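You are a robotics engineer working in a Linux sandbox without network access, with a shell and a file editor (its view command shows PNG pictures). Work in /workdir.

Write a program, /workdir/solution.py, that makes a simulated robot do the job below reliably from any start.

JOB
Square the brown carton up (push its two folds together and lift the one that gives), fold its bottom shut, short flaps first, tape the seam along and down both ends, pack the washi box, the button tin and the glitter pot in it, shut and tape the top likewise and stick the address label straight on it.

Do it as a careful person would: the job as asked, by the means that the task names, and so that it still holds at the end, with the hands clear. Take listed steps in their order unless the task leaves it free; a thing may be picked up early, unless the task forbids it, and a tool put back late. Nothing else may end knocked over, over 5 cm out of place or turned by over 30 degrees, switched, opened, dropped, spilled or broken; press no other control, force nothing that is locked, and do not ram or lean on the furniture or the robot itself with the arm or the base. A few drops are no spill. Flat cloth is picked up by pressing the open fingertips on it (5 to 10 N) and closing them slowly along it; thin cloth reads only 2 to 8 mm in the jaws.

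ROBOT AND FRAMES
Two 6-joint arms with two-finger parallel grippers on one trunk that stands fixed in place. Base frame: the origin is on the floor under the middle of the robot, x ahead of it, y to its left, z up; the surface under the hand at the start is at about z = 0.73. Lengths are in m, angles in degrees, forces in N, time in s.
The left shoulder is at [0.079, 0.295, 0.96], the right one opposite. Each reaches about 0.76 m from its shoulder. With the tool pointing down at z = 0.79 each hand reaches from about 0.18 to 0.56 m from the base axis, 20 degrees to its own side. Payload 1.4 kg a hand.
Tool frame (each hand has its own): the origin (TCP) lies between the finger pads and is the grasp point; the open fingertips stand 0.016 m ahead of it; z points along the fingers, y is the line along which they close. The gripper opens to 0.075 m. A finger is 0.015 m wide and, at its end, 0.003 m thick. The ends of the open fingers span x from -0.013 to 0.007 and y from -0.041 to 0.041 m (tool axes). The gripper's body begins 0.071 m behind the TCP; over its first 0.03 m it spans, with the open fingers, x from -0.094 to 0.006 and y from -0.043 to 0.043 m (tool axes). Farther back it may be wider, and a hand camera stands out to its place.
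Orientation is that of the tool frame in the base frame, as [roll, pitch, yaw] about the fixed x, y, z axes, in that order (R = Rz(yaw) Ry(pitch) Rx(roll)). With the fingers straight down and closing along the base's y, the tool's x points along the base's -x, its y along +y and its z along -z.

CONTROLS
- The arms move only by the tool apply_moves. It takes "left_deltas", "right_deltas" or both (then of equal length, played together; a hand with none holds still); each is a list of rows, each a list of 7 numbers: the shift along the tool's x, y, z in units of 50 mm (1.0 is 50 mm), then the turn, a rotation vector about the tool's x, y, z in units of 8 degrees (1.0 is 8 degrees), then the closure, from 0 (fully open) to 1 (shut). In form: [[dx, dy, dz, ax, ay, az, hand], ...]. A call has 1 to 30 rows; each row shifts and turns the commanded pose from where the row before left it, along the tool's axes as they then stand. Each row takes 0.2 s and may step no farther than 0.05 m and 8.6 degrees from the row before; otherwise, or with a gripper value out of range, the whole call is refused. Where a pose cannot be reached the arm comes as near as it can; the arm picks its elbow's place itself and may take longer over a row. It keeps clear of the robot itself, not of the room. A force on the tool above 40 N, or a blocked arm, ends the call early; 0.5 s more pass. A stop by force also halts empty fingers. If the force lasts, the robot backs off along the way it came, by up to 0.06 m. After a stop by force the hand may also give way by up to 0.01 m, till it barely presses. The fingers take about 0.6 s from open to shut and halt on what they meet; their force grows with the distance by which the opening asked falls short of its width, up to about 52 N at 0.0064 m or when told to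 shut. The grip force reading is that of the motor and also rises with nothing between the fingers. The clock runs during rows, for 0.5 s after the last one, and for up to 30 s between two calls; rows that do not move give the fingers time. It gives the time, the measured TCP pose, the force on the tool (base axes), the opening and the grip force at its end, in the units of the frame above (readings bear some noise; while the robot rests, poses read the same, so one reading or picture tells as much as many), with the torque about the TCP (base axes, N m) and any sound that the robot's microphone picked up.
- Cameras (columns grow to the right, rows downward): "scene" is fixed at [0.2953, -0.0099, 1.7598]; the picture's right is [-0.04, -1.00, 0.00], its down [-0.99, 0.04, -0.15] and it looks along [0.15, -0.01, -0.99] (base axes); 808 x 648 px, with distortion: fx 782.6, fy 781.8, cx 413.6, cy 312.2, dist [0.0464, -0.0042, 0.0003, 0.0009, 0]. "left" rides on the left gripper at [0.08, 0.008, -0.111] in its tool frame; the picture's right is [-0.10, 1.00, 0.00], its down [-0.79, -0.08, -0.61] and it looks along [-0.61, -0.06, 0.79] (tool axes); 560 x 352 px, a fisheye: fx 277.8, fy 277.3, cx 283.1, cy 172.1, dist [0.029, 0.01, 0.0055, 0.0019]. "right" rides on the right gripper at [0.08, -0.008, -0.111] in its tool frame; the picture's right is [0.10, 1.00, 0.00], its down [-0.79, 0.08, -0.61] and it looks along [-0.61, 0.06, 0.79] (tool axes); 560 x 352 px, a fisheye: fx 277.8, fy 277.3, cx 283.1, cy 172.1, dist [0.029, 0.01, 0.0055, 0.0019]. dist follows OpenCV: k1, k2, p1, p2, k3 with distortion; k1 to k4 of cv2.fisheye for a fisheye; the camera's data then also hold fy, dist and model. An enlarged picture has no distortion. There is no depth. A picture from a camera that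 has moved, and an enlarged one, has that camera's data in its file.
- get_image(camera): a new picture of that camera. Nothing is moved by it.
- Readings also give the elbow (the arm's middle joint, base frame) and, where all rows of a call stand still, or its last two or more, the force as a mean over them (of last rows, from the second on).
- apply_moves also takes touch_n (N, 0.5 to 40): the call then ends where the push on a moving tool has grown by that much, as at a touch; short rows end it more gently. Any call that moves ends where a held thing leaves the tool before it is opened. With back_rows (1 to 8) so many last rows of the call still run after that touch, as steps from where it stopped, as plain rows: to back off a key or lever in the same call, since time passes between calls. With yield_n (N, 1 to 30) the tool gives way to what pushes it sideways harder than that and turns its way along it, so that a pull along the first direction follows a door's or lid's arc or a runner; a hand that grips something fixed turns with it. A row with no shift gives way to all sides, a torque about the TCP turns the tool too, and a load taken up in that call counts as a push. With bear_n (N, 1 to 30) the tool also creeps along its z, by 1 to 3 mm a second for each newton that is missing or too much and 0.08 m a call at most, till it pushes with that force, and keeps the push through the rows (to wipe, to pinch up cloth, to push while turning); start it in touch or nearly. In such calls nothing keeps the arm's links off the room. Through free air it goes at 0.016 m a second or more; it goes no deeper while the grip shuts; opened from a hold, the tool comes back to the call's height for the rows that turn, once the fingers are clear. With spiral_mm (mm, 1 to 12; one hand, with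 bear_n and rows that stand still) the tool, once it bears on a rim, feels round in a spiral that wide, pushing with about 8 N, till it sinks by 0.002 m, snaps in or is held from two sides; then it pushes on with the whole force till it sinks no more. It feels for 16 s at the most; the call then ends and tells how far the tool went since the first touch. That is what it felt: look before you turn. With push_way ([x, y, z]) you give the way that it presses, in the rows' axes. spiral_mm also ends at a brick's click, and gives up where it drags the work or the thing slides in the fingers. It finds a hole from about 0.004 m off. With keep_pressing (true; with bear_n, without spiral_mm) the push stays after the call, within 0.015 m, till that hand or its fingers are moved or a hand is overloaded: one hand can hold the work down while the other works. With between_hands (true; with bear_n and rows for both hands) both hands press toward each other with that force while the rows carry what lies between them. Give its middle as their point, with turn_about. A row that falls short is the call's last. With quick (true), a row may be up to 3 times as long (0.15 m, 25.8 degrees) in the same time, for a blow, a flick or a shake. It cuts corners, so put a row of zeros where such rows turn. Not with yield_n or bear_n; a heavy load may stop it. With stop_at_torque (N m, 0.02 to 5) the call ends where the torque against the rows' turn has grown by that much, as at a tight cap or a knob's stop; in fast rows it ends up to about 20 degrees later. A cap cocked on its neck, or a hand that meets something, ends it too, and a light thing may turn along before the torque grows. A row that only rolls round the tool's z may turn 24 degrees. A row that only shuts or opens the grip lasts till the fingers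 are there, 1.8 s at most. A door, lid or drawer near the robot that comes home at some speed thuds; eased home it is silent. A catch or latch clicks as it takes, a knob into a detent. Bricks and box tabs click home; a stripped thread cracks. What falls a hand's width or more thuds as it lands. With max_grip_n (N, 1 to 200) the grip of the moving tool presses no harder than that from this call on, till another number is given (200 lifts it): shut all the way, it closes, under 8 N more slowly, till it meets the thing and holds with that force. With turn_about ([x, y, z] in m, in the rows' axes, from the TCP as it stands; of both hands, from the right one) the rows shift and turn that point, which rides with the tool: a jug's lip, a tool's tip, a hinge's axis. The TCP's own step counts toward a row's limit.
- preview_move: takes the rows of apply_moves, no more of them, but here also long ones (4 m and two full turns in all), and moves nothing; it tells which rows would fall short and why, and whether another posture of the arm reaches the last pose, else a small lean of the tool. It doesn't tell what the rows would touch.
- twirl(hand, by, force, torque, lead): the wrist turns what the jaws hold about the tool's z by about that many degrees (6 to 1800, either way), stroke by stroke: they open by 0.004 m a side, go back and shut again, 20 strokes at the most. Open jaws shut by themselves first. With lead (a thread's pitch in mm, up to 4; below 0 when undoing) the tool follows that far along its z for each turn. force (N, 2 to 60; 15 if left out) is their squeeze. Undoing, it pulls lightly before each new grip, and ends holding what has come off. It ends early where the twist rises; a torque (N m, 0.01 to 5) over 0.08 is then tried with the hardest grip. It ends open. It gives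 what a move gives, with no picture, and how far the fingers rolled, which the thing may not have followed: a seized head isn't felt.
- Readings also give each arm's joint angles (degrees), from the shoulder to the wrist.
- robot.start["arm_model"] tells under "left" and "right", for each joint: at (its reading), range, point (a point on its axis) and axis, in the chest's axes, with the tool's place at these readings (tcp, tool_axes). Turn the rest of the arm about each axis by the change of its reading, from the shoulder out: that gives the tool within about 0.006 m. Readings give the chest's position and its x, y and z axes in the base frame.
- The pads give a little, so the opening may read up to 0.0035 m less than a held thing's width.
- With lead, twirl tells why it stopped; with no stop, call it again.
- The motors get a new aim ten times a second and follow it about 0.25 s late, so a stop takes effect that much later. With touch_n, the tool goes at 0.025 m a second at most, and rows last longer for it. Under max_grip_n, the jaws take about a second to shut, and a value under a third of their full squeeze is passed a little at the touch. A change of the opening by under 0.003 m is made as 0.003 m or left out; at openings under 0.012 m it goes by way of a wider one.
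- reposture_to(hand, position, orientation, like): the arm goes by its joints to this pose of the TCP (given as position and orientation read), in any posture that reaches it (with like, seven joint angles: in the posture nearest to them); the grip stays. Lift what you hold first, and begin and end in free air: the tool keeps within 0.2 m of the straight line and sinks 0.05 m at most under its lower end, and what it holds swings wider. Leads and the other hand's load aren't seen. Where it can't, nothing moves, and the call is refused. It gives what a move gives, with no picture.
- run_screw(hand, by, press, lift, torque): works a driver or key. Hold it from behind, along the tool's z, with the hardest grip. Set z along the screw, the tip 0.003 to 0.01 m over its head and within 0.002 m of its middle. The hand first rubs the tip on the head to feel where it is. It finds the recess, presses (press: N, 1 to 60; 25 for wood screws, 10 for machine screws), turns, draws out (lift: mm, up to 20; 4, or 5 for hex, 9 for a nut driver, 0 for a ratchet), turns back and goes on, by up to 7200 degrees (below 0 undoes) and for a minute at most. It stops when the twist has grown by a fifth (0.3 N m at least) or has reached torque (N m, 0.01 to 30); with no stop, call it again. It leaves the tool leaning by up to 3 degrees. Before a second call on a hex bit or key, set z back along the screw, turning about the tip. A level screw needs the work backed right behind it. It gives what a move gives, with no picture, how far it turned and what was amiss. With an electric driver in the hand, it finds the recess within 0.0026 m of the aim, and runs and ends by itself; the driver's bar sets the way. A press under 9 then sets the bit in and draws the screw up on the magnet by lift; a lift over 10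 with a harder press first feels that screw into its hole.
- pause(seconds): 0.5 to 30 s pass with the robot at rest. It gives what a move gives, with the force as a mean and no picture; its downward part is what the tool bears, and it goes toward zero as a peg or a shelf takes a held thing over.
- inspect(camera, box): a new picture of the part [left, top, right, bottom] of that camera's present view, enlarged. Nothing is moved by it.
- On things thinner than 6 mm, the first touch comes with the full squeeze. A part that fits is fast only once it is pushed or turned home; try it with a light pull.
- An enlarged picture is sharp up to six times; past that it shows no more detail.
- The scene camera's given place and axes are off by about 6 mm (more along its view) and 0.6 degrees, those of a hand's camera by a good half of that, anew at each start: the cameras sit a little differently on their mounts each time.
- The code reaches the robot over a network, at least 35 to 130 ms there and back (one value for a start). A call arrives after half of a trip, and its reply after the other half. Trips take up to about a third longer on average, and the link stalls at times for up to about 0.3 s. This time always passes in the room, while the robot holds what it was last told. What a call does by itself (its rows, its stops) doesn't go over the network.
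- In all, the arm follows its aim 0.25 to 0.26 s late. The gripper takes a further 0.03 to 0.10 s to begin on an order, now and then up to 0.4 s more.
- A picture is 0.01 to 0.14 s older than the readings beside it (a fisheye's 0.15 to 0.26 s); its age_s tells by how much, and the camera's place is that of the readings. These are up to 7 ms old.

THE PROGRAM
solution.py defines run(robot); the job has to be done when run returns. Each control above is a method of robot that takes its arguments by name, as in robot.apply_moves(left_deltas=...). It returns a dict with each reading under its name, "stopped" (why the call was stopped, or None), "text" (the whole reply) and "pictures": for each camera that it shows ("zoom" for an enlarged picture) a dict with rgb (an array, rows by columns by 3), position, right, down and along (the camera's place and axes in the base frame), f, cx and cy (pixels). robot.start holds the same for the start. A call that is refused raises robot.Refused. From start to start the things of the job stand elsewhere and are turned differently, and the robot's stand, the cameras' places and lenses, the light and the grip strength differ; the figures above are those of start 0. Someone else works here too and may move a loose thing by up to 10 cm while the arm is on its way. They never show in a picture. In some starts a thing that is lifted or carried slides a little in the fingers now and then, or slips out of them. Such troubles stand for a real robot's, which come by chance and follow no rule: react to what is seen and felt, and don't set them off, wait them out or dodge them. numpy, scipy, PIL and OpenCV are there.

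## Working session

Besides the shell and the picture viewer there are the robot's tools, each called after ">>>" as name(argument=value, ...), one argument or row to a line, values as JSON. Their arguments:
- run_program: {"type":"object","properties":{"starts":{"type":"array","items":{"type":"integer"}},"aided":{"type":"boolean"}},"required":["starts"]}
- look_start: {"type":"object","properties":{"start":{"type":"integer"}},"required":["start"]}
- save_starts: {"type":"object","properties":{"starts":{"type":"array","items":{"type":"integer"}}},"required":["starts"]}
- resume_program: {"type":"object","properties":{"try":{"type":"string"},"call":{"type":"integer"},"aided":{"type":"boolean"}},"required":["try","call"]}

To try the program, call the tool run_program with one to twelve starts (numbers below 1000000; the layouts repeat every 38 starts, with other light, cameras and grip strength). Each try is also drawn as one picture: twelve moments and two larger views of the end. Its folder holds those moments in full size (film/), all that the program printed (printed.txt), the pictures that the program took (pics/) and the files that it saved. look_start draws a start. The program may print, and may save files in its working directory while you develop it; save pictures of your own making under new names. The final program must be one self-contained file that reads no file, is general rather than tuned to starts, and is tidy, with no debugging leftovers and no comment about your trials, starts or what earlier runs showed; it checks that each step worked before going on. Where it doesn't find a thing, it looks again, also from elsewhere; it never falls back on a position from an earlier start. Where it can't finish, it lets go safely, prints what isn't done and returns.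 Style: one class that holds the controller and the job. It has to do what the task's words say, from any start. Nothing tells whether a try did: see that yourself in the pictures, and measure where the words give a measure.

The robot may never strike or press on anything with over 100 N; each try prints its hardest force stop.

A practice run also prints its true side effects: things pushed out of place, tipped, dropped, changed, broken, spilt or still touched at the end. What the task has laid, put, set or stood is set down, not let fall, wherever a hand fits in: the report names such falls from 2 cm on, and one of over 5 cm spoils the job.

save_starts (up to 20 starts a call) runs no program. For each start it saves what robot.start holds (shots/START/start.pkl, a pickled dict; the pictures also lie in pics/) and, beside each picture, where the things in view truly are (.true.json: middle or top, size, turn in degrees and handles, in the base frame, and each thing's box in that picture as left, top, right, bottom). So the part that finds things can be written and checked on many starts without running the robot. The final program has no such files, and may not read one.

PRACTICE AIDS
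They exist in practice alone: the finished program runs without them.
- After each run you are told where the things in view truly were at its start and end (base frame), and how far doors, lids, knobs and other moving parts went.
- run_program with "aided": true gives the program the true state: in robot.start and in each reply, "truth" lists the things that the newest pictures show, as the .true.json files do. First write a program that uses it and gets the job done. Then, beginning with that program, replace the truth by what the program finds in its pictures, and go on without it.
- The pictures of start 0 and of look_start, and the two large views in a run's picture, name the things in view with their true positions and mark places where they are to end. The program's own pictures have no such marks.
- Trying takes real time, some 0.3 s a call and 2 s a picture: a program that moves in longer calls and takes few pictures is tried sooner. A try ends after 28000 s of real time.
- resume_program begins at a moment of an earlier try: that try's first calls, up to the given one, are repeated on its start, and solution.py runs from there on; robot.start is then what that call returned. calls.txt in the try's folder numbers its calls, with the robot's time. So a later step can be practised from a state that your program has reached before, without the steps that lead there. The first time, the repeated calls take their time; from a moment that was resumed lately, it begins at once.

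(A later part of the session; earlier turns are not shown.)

```bash
cd /workdir && cat dev/bf.py | cut -c1-300; cat dev/ds.py | cut -c1-220; cat dev/keep.sh; grep -n -A28 "^def fit_fingers" src/16_fit.py
```

```text
# benchmark of the feeder fit
exec(open('/workdir/dev/ds.py').read())
from multiprocessing import Pool
_f=fit_solids;Q=[0]
def fit_solids(*a): r=_f(*a);Q[0]=r[1];return r
def one(run):
    out=[];k=0
    for d in looks(run,'find_label'):
        t=d['T'].get('address label') or d['all'].get('address label');c=d['camera']
        if not t or abs(t['centre'][2]-.811)>.003 or d.get('label') is None: continue
        k+=1
        if k>3 and d['cam']=='scene' and 'stick_label' not in d['by'] and 'attempt' not in d['by']: continue
        top=np.array(t['centre']);near=d['label'][0]
        if np.linalg.norm(near-top)>.3: continue
        r=fit_feeder(c,near);e=np.linalg.norm((r[0]-top)[:2])*1000 if r else 999;y=abs(wrap(r[1]-t['yaw'])) if r else 0
        out.append((d['name'],d['cam'],round(e),round(y),round(float(Q[0]),2),(overlay(c,[cuboid(*p) for p in feeder_parts(*r)]) if r else c['rgb']) if e>28 or y>6 else None))
    return out
R=sum(Pool(2).map(one,[os.path.basename(p) for p in sorted(glob.glob('/workdir/data/'+sys.argv[1]))],1),[])
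G=[r for r in R if r[-1] is None];print(len(G),'mm',np.percentile([r[2] for r in G],[50,90]),'deg',np.percentile([r[3] for r in G],[50,90]),'Q',np.percentile([r[4] for r in G],[0,10,50]))
B=[r for r in R if r[-1] is not None];print([r[:5] for r in B])
if B: show([r[-1] for r in B[:8]],4,300,[r[0] for r in B])
# dataset access: for d in looks('076*','find_carton'): d['camera'] (developed), d['T'] (truth by name)
import sys,glob,pickle,os,json,time
sys.path.insert(0,'/workdir/dev');import cam
from PIL import Image
for _f in sorted(glob.glob('/workdir/src/1*.py')): exec(open(_f).read())
np.set_printoptions(precision=3,suppress=True,linewidth=200)
def records(run):
    f=open(run+'/looks.pkl','rb');R=[]
    try:
        while True: R.append(pickle.load(f))
    except EOFError: pass
    P=sorted(glob.glob(run+'/*.png'),key=lambda p:int(os.path.basename(p).split('_')[0]))
    for d,p in zip(R,P[len(P)-len(R):]): d['file']=p;d['run']=os.path.basename(run);d['T']={t['name']:t for t in d['truth'] or []};d['name']=d['run'].replace('_start','/')+':'+str(d['n'])
    return R
def looks(pattern='*',by=None):
    for run in sorted(glob.glob('/workdir/data/'+pattern)):
        R=records(run);W={}
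        for d in R:
            if by and not any(b in list(dict.fromkeys(d['by']))[:2] for b in by.split()): continue
            k=d['cam']
            if k not in W: W[k]=(d.get('wood') or {}).get(k)
            if W[k] is None: W[k]=table_tint(cam.load(R[0]['file'] if k=='scene' else f'{run}/000_{k}.png'))
            c=cam.load(d['file']);c['position']=c['position']-(d.get('eye_error') if k=='scene' and d.get('eye_error') is not None else 0);c['tints']=tints(c['rgb'])-W[k];d['camera']=c
            yield d
def draw(c,parts,color=(0,255,0),im=None):
    im=c['rgb'].copy() if im is None else im
    for p in parts: cv2.polylines(im,[cv2.convexHull((project(c,p)*16).astype(np.int32))],True,color,1,cv2.LINE_AA,4)
    return im
def crop(im,c,parts,pad=25):
    u=project(c,np.vstack(parts));m=(u.min(0)+u.max(0))/2;h=(u.max(0)-u.min(0)).max()/2+pad
    return cv2.getRectSubPix(im,(int(2*h),int(2*h)),tuple(map(float,m)))
def show(ims,cols=5,w=380,names=None):
    ims=[cv2.resize(i,(w,int(w*i.shape[0]/i.shape[1])),interpolation=cv2.INTER_AREA) for i in ims];h=max(i.shape[0] for i in ims)
    W=np.zeros((h*((len(ims)+cols-1)//cols),w*cols,3),np.uint8)
    for k,i in enumerate(ims):
        if names: cv2.putText(i,names[k],(2,12),0,0.42,(255,255,0))
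        W[k//cols*h:k//cols*h+i.shape[0],k%cols*w:k%cols*w+w]=i
    Image.fromarray(W).save('/workdir/tmp/m.png')
def true_rim(T,z):
    c=[];ref=T['brown carton inside']['top'] if 'brown carton inside' in T else None
    if 'brown carton inside' in T: t=T['brown carton inside'];c=[(np.array(t['top']),t['yaw'])]
    W={n:np.array(t['centre']) for n,t in T.items() if n=='brown carton' or n.startswith('brown') and(n.endswith('wall') or n.endswith('flap'))}
    if ref is None: ref=np.mean(list(W.values()),0)
    for n,t in T.items():
        if n=='brown carton': yaw=t['yaw'];d=0.0817*turn(Z,yaw)@Y
        elif n.startswith('brown') and n.endswith('wall'):
            v=np.array(t['centre'])-t['pivot'];yaw=np.degrees(np.arctan2(v[1],v[0]));d=turn(Z,yaw)@Y*(0.0817 if 'back' in n else 0.1117);yaw+=0 if 'back' in n else 90
        else: continue
        c.append((min((np.array(t['centre'])+k*d for k in(1,-1)),key=lambda p:np.linalg.norm((p-ref)[:2])),yaw))
    if not c: return np.full(3,np.nan),np.nan
    return np.r_[np.mean([p for p,_ in c],0)[:2],z],wrap(c[0][1]+90,180)
def overlay(c,parts,col=(0,255,0),im=None):
    im=c['rgb'].copy() if im is None else im;im[cv2.morphologyEx(render(c,parts),cv2.MORPH_GRADIENT,np.ones((2,2)))>0]=col;return im
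def board(d):
    t=d['all']['address label'];return [cuboid(np.r_[t['centre'][:2],MAT]+turn(Z,t['yaw'])@[0,-0.072,0],t['yaw'],(.2,.35,.006))]
def shot(s,k='scene'):
    c=cam.load(f'/workdir/shots/{s}/pics/000_{k}.png');c['tints']=tints(c['rgb'])-table_tint(c)
    return c,{t['name']:t for q in('left','right','scene') for t in json.load(open(f'/workdir/shots/{s}/pics/000_{q}.true.json'))['things']},{t['name'] for t in json.load(open(f'/workdir/shots/{s}/pics/000_{k}.true.json'
def states(run):
    f=open(glob.glob(f'/workdir/runs/{run}/state.pkl')[0],'rb');R={}
    try:
        while True: n,d,r=pickle.load(f);d['now']=r;R[n]=d
    except EOFError: pass
    return R
def rpose(r,h): return np.array(r[h+'_position']),Rotation.from_euler('xyz',r[h+'_orientation'],degrees=True).as_matrix()
mm=lambda v:np.round(np.array(v)*1000).astype(int)
#!/bin/bash
# copy the pictures and look records of new runs to data/
cd /workdir; mkdir -p data
for d in runs/*; do b=$(basename $d); [ -s $d/looks.pkl ] && [ -d $d/pics ] && [ ! -d data/$b ] && { mkdir data/$b; cp $d/looks.pkl $d/pics/* data/$b/; }; done; du -sh data
294:def fit_fingers(camera, position, axes):
295-    """The shift, across the line of sight, from where the shut fingers are read to be to where they show."""
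296-    across = np.array([camera['right'], camera['down']])
297-    window = render(camera, [position + FINGERTIP * axes[:, 2] + 0.035 * CIRCLE[:, :2] @ across])
298-    starts = grid(*[np.arange(-0.024, 0.025, 0.008)] * 2, 0).reshape(-1, 3)[:, :2]
299-    return fit_solids(camera, [hues(camera)['grey'] * window], lambda *shift: [position + FINGERS @ axes.T + shift @ across],
300-                      starts, (0.004, 0.004))[0] @ across
```

```bash
cd /workdir && dev/lg2 138_start184 770 812 120 | grep -v "park\|inspect" | head -50
```

```text
770 1414 slide:mo l [357 -82 801] e [-3 2 -2] [1 1 0] F [0 0 2] o 0 m 34 
770 1414 slide:mo r [502 -252 801] e [-5 0 -2] [0 1 0] F [0 -1 2] o 0 m 43 
771 1414 slide:tr l [361 -85 804] e [1 -2 1] [0 0 0] F [0 0 3] o 0 m 34 
771 1414 slide:tr r [507 -252 802] e [0 -1 -1] [0 0 0] F [-4 0 2] o 0 m 43 
772 1416 slide:mo l [389 -117 809] e [4 -5 6] [-2 -1 0] F [-3 3 1] o 0 m 34 
772 1416 slide:mo r [482 -222 800] e [1 0 -3] [0 0 1] F [3 -1 -2] o 0 m 45 
wall 91 B [90,90,90,90] T [90,90,90,90] [0.421,-0.156,0.738] 40.0 90
773 1420 slide:th l [522 -101 808] e [6 -4 5] [-1 -1 1] F [-4 4 1] o 0 m 62 
773 1420 slide:th r [361 -243 802] e [6 -1 -1] [0 -1 -1] F [3 0 -3] o 0 m 21 
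wall 91 B [90,90,90,90] T [90,90,90,90] [0.443,-0.126,0.738] 0.0 90
774 1421 slide:mo l [526 -99 871] e [7 -5 3] [-2 -2 1] F [0 0 -3] o 0 m 63 
774 1421 slide:mo r [360 -248 868] e [9 -2 0] [0 -2 -1] F [0 1 -2] o 0 m 27 
carton T [443 -120] -90 90 [90 90 90 88] err [0 5] 0.1
777 1430 slide:sw l [441 -1 869] e [-2 1 -1] [1 0 0] F [-5 3 1] o 0 m 59 
777 1430 slide:sw r [440 -240 868] e [-3 -2 -1] [-1 1 0] F [-5 2 0] o 0 m 44 
778 1431 slide:mo l [441 -8 804] e [-2 1 1] [1 1 0] F [0 1 2] o 0 m 60 
778 1431 slide:mo r [438 -233 803] e [-5 -1 0] [0 1 0] F [0 -1 2] o 0 m 47 
779 1432 slide:tr l [445 -10 803] e [2 0 0] [0 -1 0] F [0 0 2] o 0 m 59 
779 1432 slide:tr r [445 -233 801] e [1 -1 -2] [0 0 0] F [-2 0 2] o 0 m 47 
780 1433 slide:mo l [444 -33 795] e [1 14 -8] [3 0 0] F [-7 14 5] o 0 m 62 
780 1433 slide:mo r [444 -208 793] e [0 -14 -10] [-3 -1 0] F [2 -12 2] o 0 m 48 
wall 91 B [90,90,90,90] T [90,90,90,90] [0.444,-0.127,0.738] 0.0 90
781 1436 slide:th l [520 -98 804] e [5 -1 1] [-1 0 1] F [-4 2 1] o 0 m 62 
781 1436 slide:th r [359 -243 801] e [4 -1 -2] [0 0 -1] F [3 0 -2] o 0 m 21 
wall 91 B [90,90,90,90] T [90,90,90,90] [0.431,-0.179,0.738] -46.0 90
782 1438 slide:mo l [526 -98 871] e [6 -5 2] [-2 -1 1] F [-1 0 -2] o 0 m 63 
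782 1438 slide:mo r [360 -247 870] e [10 -1 0] [0 -2 -1] F [0 2 -3] o 0 m 27 
carton T [431 -172] 44 90 [90 90 90 88] err [1 7] 0.3
785 1447 slide:sw l [324 -65 868] e [-3 0 -1] [1 1 -1] F [0 0 1] o 0 m 29 
785 1447 slide:sw r [532 -280 866] e [-3 -2 -3] [-1 1 0] F [-5 1 0] o 0 m 41 
786 1448 slide:mo l [329 -69 801] e [-4 2 -2] [1 1 0] F [1 0 2] o 0 m 30 
786 1448 slide:mo r [525 -273 801] e [-5 0 -2] [0 1 0] F [0 0 1] o 0 m 41 
787 1449 slide:tr l [334 -72 804] e [2 -2 1] [0 0 0] F [1 -1 3] o 0 m 29 
787 1449 slide:tr r [531 -273 802] e [1 -1 -1] [0 0 0] F [-3 0 1] o 0 m 41 
788 1450 slide:mo l [365 -102 809] e [6 -4 6] [-2 -1 1] F [-3 3 0] o 0 m 30 
788 1450 slide:mo r [505 -246 801] e [1 -1 -2] [0 -1 0] F [3 -2 -3] o 0 m 43 
wall 91 B [90,90,90,90] T [90,90,90,90] [0.419,-0.164,0.738] -47.0 90
789 1454 slide:th l [409 -47 812] e [10 -11 9] [-3 -2 1] F [2 -4 1] o 0 m 58 
789 1454 slide:th r [477 -305 804] e [6 -2 1] [0 -1 -1] F [-4 3 2] o 0 m 43 
wall 91 B [90,90,90,90] T [90,90,90,90] [0.418,-0.155,0.738] -51.0 90
790 1455 slide:mo l [406 -37 873] e [8 -6 4] [-2 -2 1] F [0 -1 -3] o 0 m 62 
790 1455 slide:mo r [479 -310 866] e [7 -2 -4] [0 -1 -1] F [0 0 -2] o 0 m 42 
carton T [418 -147] 39 90 [90 90 90 88] err [1 7] 0.3
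793 1464 slide:sw l [321 -31 866] e [-3 2 -3] [1 0 -1] F [0 0 2] o 0 m 36 
793 1464 slide:sw r [508 -265 865] e [-5 -3 -5] [-1 1 0] F [-5 2 1] o 0 m 42 
794 1465 slide:mo l [325 -35 801] e [-4 3 -2] [1 1 -1] F [0 -1 3] o 0 m 36 
794 1465 slide:mo r [503 -258 800] e [-5 -1 -3] [0 1 0] F [0 -1 1] o 0 m 42 
795 1466 slide:tr l [330 -40 804] e [1 -2 1] [0 0 0] F [-1 1 2] o 0 m 36 
795 1466 slide:tr r [509 -258 802] e [1 -1 -1] [0 0 0] F [-5 0 2] o 0 m 42 
796 1467 slide:mo l [358 -73 809] e [5 -6 6] [-2 -1 0] F [-2 3 1] o 0 m 36 
```

```bash
cd /workdir && wc -l src/*.py && cat src/10_geo.py src/20_ctl.py
```

```text
   219 src/10_geo.py
    70 src/15_vis.py
   300 src/16_fit.py
   157 src/20_ctl.py
   133 src/30_see.py
   351 src/40_carton.py
   192 src/50_tape.py
   198 src/60_pack.py
   147 src/70_label.py
   152 src/80_job.py
     4 src/90_run.py
  1923 total
"""Squares up, closes, packs, tapes and labels a carton with two arms."""
from collections import namedtuple
from itertools import product

import cv2
import numpy as np
from scipy import ndimage, optimize
from scipy.spatial.transform import Rotation

X, Y, Z = np.eye(3)
DOWN = np.diag([-1.0, 1.0, -1.0])
HANDS = ('left', 'right')
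SIDE = {'left': 1, 'right': -1}
BASE = {hand: np.array([0.06, 0.3 * SIDE[hand], 0.96]) for hand in HANDS}
OPEN, SHUT = 0.0, 1.0
JOINT_RANGE = np.array([[-148, 173], [-88, 118], [2, 175], [-88, 88], [2, 178], [-118, 118]])
STIFFNESS = np.array([300, 300, 300, 25, 14, 12])
FINGERTIP, SPAN = 0.016, 0.075

TABLE = 0.73
HALF_LENGTH, HALF_WIDTH, WALL, FLAP, CARD = 0.1134, 0.0833, 0.096, 0.08, 0.0035
HEADING = 15
ROLLER, ROLLER_RADIUS = np.array([0.231, -0.034, 0.0]), 0.012
GUN_GRIP, GUN_MIDDLE, GUN_WEIGHT = np.array([0.035, 0.0, -0.007]), np.array([0.11, 0.012, 0.0]), 4.9
MAT, FLOOR = TABLE + 0.006, TABLE + 0.008
GOODS = {'washi box': (0.1, 0.046, 0.028), 'button tin': (0.052, 0.052, 0.032), 'glitter pot': (0.042, 0.042, 0.05)}
SLOTS = {'washi box': (-0.032, -0.032, 0), 'button tin': (-0.028, 0.064, -20), 'glitter pot': (0.03, -0.006, 0)}
FORK = 0.04
HANDLE_WIDTH, HANDLE_END = 0.022, 0.065
LABEL_HEIGHT, LABEL_OFFSET = TABLE + 0.081, 0.036
LABEL = 0.076, 0.114, 0
GUN_ROLL, ROLL_RADIUS = np.array([0.126, 0.027, 0.0]), 0.0535
# How the tape gun may rest: its roll and pitch, and the height of its handle.
STANCES = {'flat': (0, 0, 0.029), 'flipped': (180, -3, 0.022), 'on its nose': (90, -7, 0.018), 'on its roll': (-90, -20, 0.032)}
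GUN_OUTLINE = np.array([ROLLER] + [(x, y, z) for z in (-0.03, 0.03) for x, y in (
    (-0.062, 0), (0.1, 0.078), (0.15, 0.078), (0.245, -0.03), (0.235, -0.047))])
GUN_PLATE = np.array([(x, y, -0.027) for x, y in ((0.048, -0.015), (0.048, 0.04), (0.155, 0.044), (0.241, -0.027), (0.232, -0.037))])
FINGERS = np.array([(x, side * y, z) for side in (1, -1) for x, y, z in (
    (0.007, 0.003, 0.016), (-0.006, 0.003, 0.016), (0.01, 0.009, -0.015), (0.012, 0.016, -0.05), (-0.066, 0.008, -0.05))])
LYING, UPENDED, UPRIGHT = TABLE, TABLE + 0.177, TABLE + 0.097


def unit(vector):
    return np.asarray(vector, float) / np.linalg.norm(vector)


def sin(degrees):
    return np.sin(np.radians(degrees))


def cos(degrees):
    return np.cos(np.radians(degrees))


def wrap(degrees, period=360):
    return (degrees + period / 2) % period - period / 2


def flat(vector):
    return vector * np.array([1, 1, 0])


def bearing(vector):
    return np.degrees(np.arctan2(vector[1], vector[0]))


def turn(axis, degrees):
    x, y, z = unit(axis)
    cross = np.array([[0, -z, y], [z, 0, -x], [-y, x, 0]])
    return np.eye(3) + sin(degrees) * cross + (1 - cos(degrees)) * cross @ cross


def turn_vector(axes):
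    return Rotation.from_matrix(axes).as_rotvec(degrees=True)


def axes_from(z, x):
    z = unit(z)
    x = unit(x - z * (x @ z))
    return np.column_stack([x, np.cross(z, x), z])


def tip(point, axes):
    """The tool pose that puts the fingertips at a point."""
    return np.asarray(point, float) - FINGERTIP * axes[:, 2], axes


def leaning(hand, sideways, forward, yaw=0):
    """Tool axes with the fingers down, tilted toward the other hand and away from the robot."""
    return turn(Z, yaw) @ turn(X, -SIDE[hand] * sideways) @ turn(Y, -forward) @ DOWN


def slanting(hand, slope, forward, yaw):
    """Tool axes with the fingers sloping down toward the other hand, closing level, the camera on top."""
    return turn(Z, yaw) @ turn(Y, -forward) @ turn(X, -SIDE[hand] * (90 - slope)) @ turn(Z, -90 * -SIDE[hand]) @ DOWN


def joints(hand, position, axes):
    """Joint angles for a tool pose, and the arm's stretch (over 1: out of reach)."""
    mirror = -SIDE[hand]
    wrist = position - axes @ [0.044, 0, 0.1664] - BASE[hand]
    heading = bearing(wrist)
    local = turn(Z, -heading) @ axes
    pitch, yaw = np.arctan2(-local[2, 2], local[0, 2]), np.arcsin(np.clip(local[1, 2], -1, 1))
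    out = np.hypot(*wrist[:2]) - 0.02 - 0.074 * np.cos(pitch)
    up = wrist[2] + 0.074 * np.sin(pitch)
    upper, fore, span = 0.264, 0.25224, np.hypot(out, up)
    shoulder = np.arctan2(out, up) - np.arccos(np.clip((upper**2 + span**2 - fore**2) / (2 * upper * span), -1, 1))
    elbow = np.pi + 0.24018 - np.arccos(np.clip((upper**2 + fore**2 - span**2) / (2 * upper * fore), -1, 1))
    back = np.array([np.sin(pitch), 0, np.cos(pitch)]) @ local
    roll = np.arctan2(back[1], -back[0])
    rest = np.degrees([shoulder, elbow, pitch - shoulder - elbow + np.pi / 2, np.pi / 2 - mirror * yaw, mirror * roll])
    return np.r_[mirror * heading, rest], span / (upper + fore)


def tool_pose(hand, angles):
    """The tool pose for joint angles."""
    mirror = -SIDE[hand]
    heading, shoulder, elbow, bend, yaw, roll = angles
    forearm = shoulder + elbow - 13.761
    arm = turn(Z, mirror * heading)
    link = arm @ turn(Y, shoulder + elbow + bend - 90)
    axes = link @ turn(Z, mirror * (90 - yaw)) @ axes_from(X, -Z) @ turn(Z, mirror * roll)
    wrist = arm @ (0.02 * X + 0.264 * turn(Y, shoulder) @ Z + 0.25224 * turn(Y, forearm) @ Z) + 0.074 * link @ X
    return wrist + BASE[hand] + axes @ [0.044, 0, 0.1664], axes


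def margin(hand, position, axes):
    """How far a pose lies inside the arm's reach, in about degrees."""
    angles, stretch = joints(hand, position, axes)
    return min((angles - JOINT_RANGE[:, 0]).min(), (JOINT_RANGE[:, 1] - angles).min(), (1 - stretch) * 500)


def pressing(hand, point, roll):
    """The steepest pose in which the fingertips reach down on a point."""
    poses = [tip(point, leaning(hand, 0, lean, bearing(point - BASE[hand])) @ turn(Z, roll)) for lean in range(10, 66, 5)]
    return next((pose for pose in poses if min(margin(hand, pose[0] + up * Z, pose[1]) for up in (-0.01, 0.04)) > 5), poses[-1])


NUDGES = [turn(axis, by) for axis in (X, Y, Z, X + Y, X - Y, X + Z, X - Z, Y + Z, Y - Z) for by in (2, -2)]


def eased(hand, position, axes, pivot):
    """The pose, tilted about a point of the tool as far as is needed to reach it, or else one near it."""
    point = position + axes @ pivot
    for _ in range(30):
        if margin(hand, point - axes @ pivot, axes) >= 2:
            break
        axes = max((nudge @ axes for nudge in NUDGES), key=lambda a: margin(hand, point - a @ pivot, a))
    position = point - axes @ pivot
    if margin(hand, position, axes) > 0:
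        return position, axes
    return tool_pose(hand, np.clip(joints(hand, position, axes)[0], JOINT_RANGE[:, 0] + [2, 2, 22, 2, 2, 2], JOINT_RANGE[:, 1] - 2))


def pushing(hand, position, axes, forces):
    """The aim at which the soft arm, at this pose, exerts the forces, each given with its point on the tool."""
    angles = joints(hand, position, axes)[0]
    poses = [tool_pose(hand, angles + step) for step in np.vstack([np.zeros(6), np.eye(6)])]
    torque = np.zeros(6)
    for point, force in forces:
        places = np.array([p + a @ point for p, a in poses])
        torque += np.degrees(places[1:] - places[0]) @ force
    if not torque.any():
        return position, axes
    return tool_pose(hand, np.clip(angles + np.degrees(torque / STIFFNESS), *(JOINT_RANGE + [1, -1]).T))


# An upright box: the middle of its top, its turn, and its length, width and height.
Block = namedtuple('Block', 'top yaw size')

# The resting tape gun: the middle of its handle, its turn, and its stance.
Gun = namedtuple('Gun', 'handle yaw stance')

# How the label is pinched: from how far round its side, with what slope across and tilt along it, and the camera's side.
Pinch = namedtuple('Pinch', 'hand side slope tilt flip')

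# The open hand as balls in the tool's axes: x, y, z and radius. The first eight are the fingers.
HAND_BALLS = np.array([(x, side * y, z, radius) for x, y, z, radius in (
    (-0.003, 0.038, 0.012, 0.007), (0, 0.038, -0.02, 0.008), (-0.025, 0.038, -0.012, 0.008), (-0.05, 0.038, -0.036, 0.008),
    (-0.08, 0.036, -0.064, 0.01), (-0.08, 0.03, -0.088, 0.016), (-0.008, 0.03, -0.088, 0.016), (-0.044, 0.01, -0.125, 0.04),
    (-0.044, 0.01, -0.17, 0.04), (0.04, 0, -0.122, 0.01), (0.088, 0.005, -0.12, 0.02)) for side in (1, -1)])


def distance(points, block):
    local = (points - block.top) @ turn(Z, block.yaw)
    local[..., :2] = abs(local[..., :2]) - np.array(block.size[:2]) / 2
    return np.linalg.norm(np.maximum(local, 0), axis=-1)


def balls(position, axes, closure=OPEN):
    centres = HAND_BALLS[:, :3].copy()
    centres[:8, 1] *= 1 - 0.9 * closure
    return position + centres @ axes.T


def swept(hand, start, end, count):
    """Poses on the way between two sets of joint angles, raised at the shoulder where the hand would dip."""
    way = np.linspace(start, end, count + 1)
    lowest = np.array([balls(*tool_pose(hand, angles))[:, 2].min() for angles in way])
    way[:, 1] -= 150 * np.maximum(np.linspace(lowest[0], lowest[-1], count + 1) - lowest, 0)
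    return [tool_pose(hand, angles) for angles in way[1:]]


def gap(pose, other):
    """The least gap between two hands."""
    apart = np.linalg.norm(balls(*pose)[:, None] - balls(*other), axis=-1)
    return (apart - HAND_BALLS[:, 3] - HAND_BALLS[:, 3:]).min()


def clearance(position, axes, blocks, closure=OPEN):
    """The least gap between the hand and the blocks or the mat."""
    points, radii = balls(position, axes, closure), HAND_BALLS[:, 3]
    return min((points[:, 2] - MAT - radii)[6:].min(), *((distance(points, block) - radii).min() for block in blocks))


PARKED = {hand: tip(BASE[hand] + 0.08 * Z + radius * turn(Z, heading) @ X, leaning(hand, 0, 35, heading))
          for hand, heading, radius in (('left', -3, 0.22), ('right', -100, 0.3))}
CARRYING_HOLD, TAPING_HOLD = turn(Y, -25) @ DOWN, turn(Y, -20) @ turn(Z, 180) @ DOWN


class Packer:
    """Drives both arms through the job. A move that is stopped raises InterruptedError,
    and a step that cannot be finished RuntimeError."""

    def __init__(self, robot):
        self.robot = robot
        self.now = robot.start
        self.aim = {hand: self.pose(hand) for hand in HANDS}
        self.closure = {hand: OPEN for hand in HANDS}
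        self.goal = dict(self.aim)
        self.sag = {hand: (np.zeros(3), np.eye(3)) for hand in HANDS}
        self.push = {hand: np.zeros(3) for hand in HANDS}
        self.pivot = {hand: FINGERTIP * Z for hand in HANDS}
        self.load = {hand: (np.zeros(3), np.zeros(3)) for hand in HANDS}
        self.adrift = set()
        self.hold = self.gun_home = self.laid_label = None
        self.label_pressed = False
        self.things, self.wood, self.taken_from = {'trunk': Block(0.855 * Z, 0, (0.32, 0.94, 1))}, {}, {}
        self.eye_error = np.zeros(3)
        self.track = self.steer = 0

    # Moving

    def pose(self, hand):
        axes = Rotation.from_euler('xyz', self.now[hand + '_orientation'], degrees=True).as_matrix()
        return np.array(self.now[hand + '_position'], float), axes

    def tip_of(self, hand):
        position, axes = self.pose(hand)
        return position + axes @ self.pivot[hand]

    def reaching(self, hand, point, axes):
        """The pose that puts the hand's working point at a point."""
        return point - axes @ self.pivot[hand], axes

    def play(self, poses, **limits):
        count = max(map(len, poses.values()), default=0)
        for first in range(0, count, 30):
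            deltas = {}
            for hand, way in poses.items():
                rows = deltas[hand + '_deltas'] = []
                for position, axes in way[first:first + 30]:
                    at, facing = self.aim[hand]
                    rows.append([*(facing.T @ (position - at) / 0.05).tolist(),
                                 *(turn_vector(facing.T @ axes) / 8).tolist(), float(self.closure[hand])])
                    self.aim[hand] = position, axes
            self.now = self.robot.apply_moves(**deltas, **limits)
            shortfalls = [text for key, text in self.now.items() if ' hand out' in key]
            self.adrift.update(HANDS if shortfalls or self.now['stopped'] else ())
            if self.now['stopped'] or any(count > 1 or 'short by 0.0 m' not in text for text in shortfalls):
                for hand in poses:
                    self.aim[hand] = self.goal[hand] = self.pose(hand)
                raise InterruptedError(self.now['stopped'] or 'a pose was out of reach')

    def move(self, step=0.03, degrees=7, **ways):
        """Takes each named hand straight through a pose or a list of poses, in step with the other.

        A pose may carry a third item, the force with which the hand pushes from there on."""
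        ways = {hand: way if isinstance(way, list) else [way] for hand, way in ways.items()}
        poses = {hand: [self.aim[hand]] for hand in ways}
        for index in range(max(map(len, ways.values()), default=0)):
            legs = {}
            for hand, way in ways.items():
                position, axes, *push = way[min(index, len(way) - 1)]
                self.push[hand] = push[0] if push else self.push[hand]
                self.goal[hand] = position, axes = eased(hand, position, axes, self.pivot[hand])
                droop, twist = self.sag[hand]
                position, axes = eased(hand, position + droop, twist @ axes, self.pivot[hand])
                position, axes = pushing(hand, position, axes, [(self.pivot[hand], self.push[hand]), self.load[hand]])
                at, facing = poses[hand][-1]
                legs[hand] = at, facing, position - at, turn_vector(facing.T @ axes)
            count = max(1, *(int(np.ceil(max(np.linalg.norm(shift) / step, np.linalg.norm(roll) / degrees) - 1e-6))
                             for _, _, shift, roll in legs.values()))
            for hand, (at, facing, shift, roll) in legs.items():
                poses[hand] += [(at + part * shift, facing @ Rotation.from_rotvec(part * roll, degrees=True).as_matrix())
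                                for part in np.arange(1, count + 1) / count]
        self.play({hand: way[1:] for hand, way in poses.items()})

    def swing(self, **goals):
        """Takes each named hand to a pose by its joints, through free air."""
        ends = {}
        for hand, goal in goals.items():
            self.sag[hand], self.push[hand] = (np.zeros(3), np.eye(3)), np.zeros(3)
            self.goal[hand] = eased(hand, *goal[:2], self.pivot[hand])
            end = pushing(hand, *self.goal[hand], [self.load[hand]])
            ends[hand] = np.clip(joints(hand, *self.aim[hand])[0], *JOINT_RANGE.T), joints(hand, *end)[0]
        for count in range(1, 200):
            poses = {hand: [self.aim[hand]] + swept(hand, *ends[hand], count) for hand in ends}
            if all(np.linalg.norm(p[0] - q[0]) < 0.045 and np.linalg.norm(turn_vector(p[1].T @ q[1])) < 8.3
                   for way in poses.values() for p, q in zip(way, way[1:])):
                break
        self.play({hand: way[1:] for hand, way in poses.items()})

    def shift(self, step=0.03, **shifts):
        self.move(step, **{hand: (self.goal[hand][0] + by, self.goal[hand][1]) for hand, by in shifts.items()})

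    def lift(self, height, *hands):
        """Ends the hands' push and raises them."""
        self.push.update({hand: np.zeros(3) for hand in hands})
        self.shift(**{hand: height * Z for hand in hands})

    def lag(self, hand):
        """How far the working point is off its goal."""
        position, axes = self.goal[hand]
        return self.tip_of(hand) - position - axes @ self.pivot[hand]

    def trim(self, *hands):
        """Measures how far the soft arms hang off their goal in free air, and allows for it from here on."""
        for hand in hands:
            (position, axes), (wanted, facing), (droop, twist) = self.pose(hand), self.goal[hand], self.sag[hand]
            self.sag[hand] = droop + 0.8 * (wanted - position), twist @ Rotation.from_rotvec(
                0.8 * turn_vector(facing @ axes.T), degrees=True).as_matrix()
        self.move(**{hand: self.goal[hand] for hand in hands})

    def urge(self, *hands):
        """Has the hands push harder, so that they make up their lag against something springy."""
        self.move(0.008, **{hand: (*self.goal[hand], self.push[hand] - 280 * self.lag(hand).clip(-0.018, 0.018)) for hand in hands})

    def bear_down(self, force, *hands):
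        """Has the hands push down harder, step by step, till each is felt to bear with this force."""
        for _ in range(6):
            self.move(0.008, **{hand: (*self.goal[hand], self.push[hand] - 4 * Z)
                                for hand in hands if self.now[hand + '_contact_force'][2] < force})

    def grip(self, force=200, **closures):
        """Works the fingers. Where that is stopped, they do not stay closed on anything."""
        wider = {hand: min(closure, self.closure[hand]) for hand, closure in closures.items()}
        self.closure.update(closures)
        try:
            self.play({hand: [self.aim[hand]] for hand in closures}, max_grip_n=force)
        except InterruptedError:
            self.closure.update(wider)
            self.play({hand: [self.aim[hand]] for hand in closures})
            raise

    def wait(self, seconds):
        self.now = self.robot.pause(seconds=seconds)

    def park(self, *hands):
        """Takes the hands up and aside, out of the scene camera's view."""
        away = {hand: PARKED[hand] for hand in hands or HANDS if not self.parked(hand)}
        if away:
            self.swing(**away)
        for hand in sorted(self.adrift.intersection(hands or HANDS)):
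            self.realign(hand)

    def parked(self, hand):
        return np.linalg.norm(self.goal[hand][0] - PARKED[hand][0]) < 0.001

    def realign(self, hand):
        """Gives a parked hand its pose outright: after a stop it is only roughly known where it aims."""
        self.aim[hand] = position, axes = PARKED[hand]
        self.adrift.remove(hand)
        self.now = self.robot.reposture_to(hand=hand, position=position.tolist(), like=list(self.now[hand + '_joint angles']),
                                           orientation=Rotation.from_matrix(axes).as_euler('xyz', degrees=True).tolist())
```

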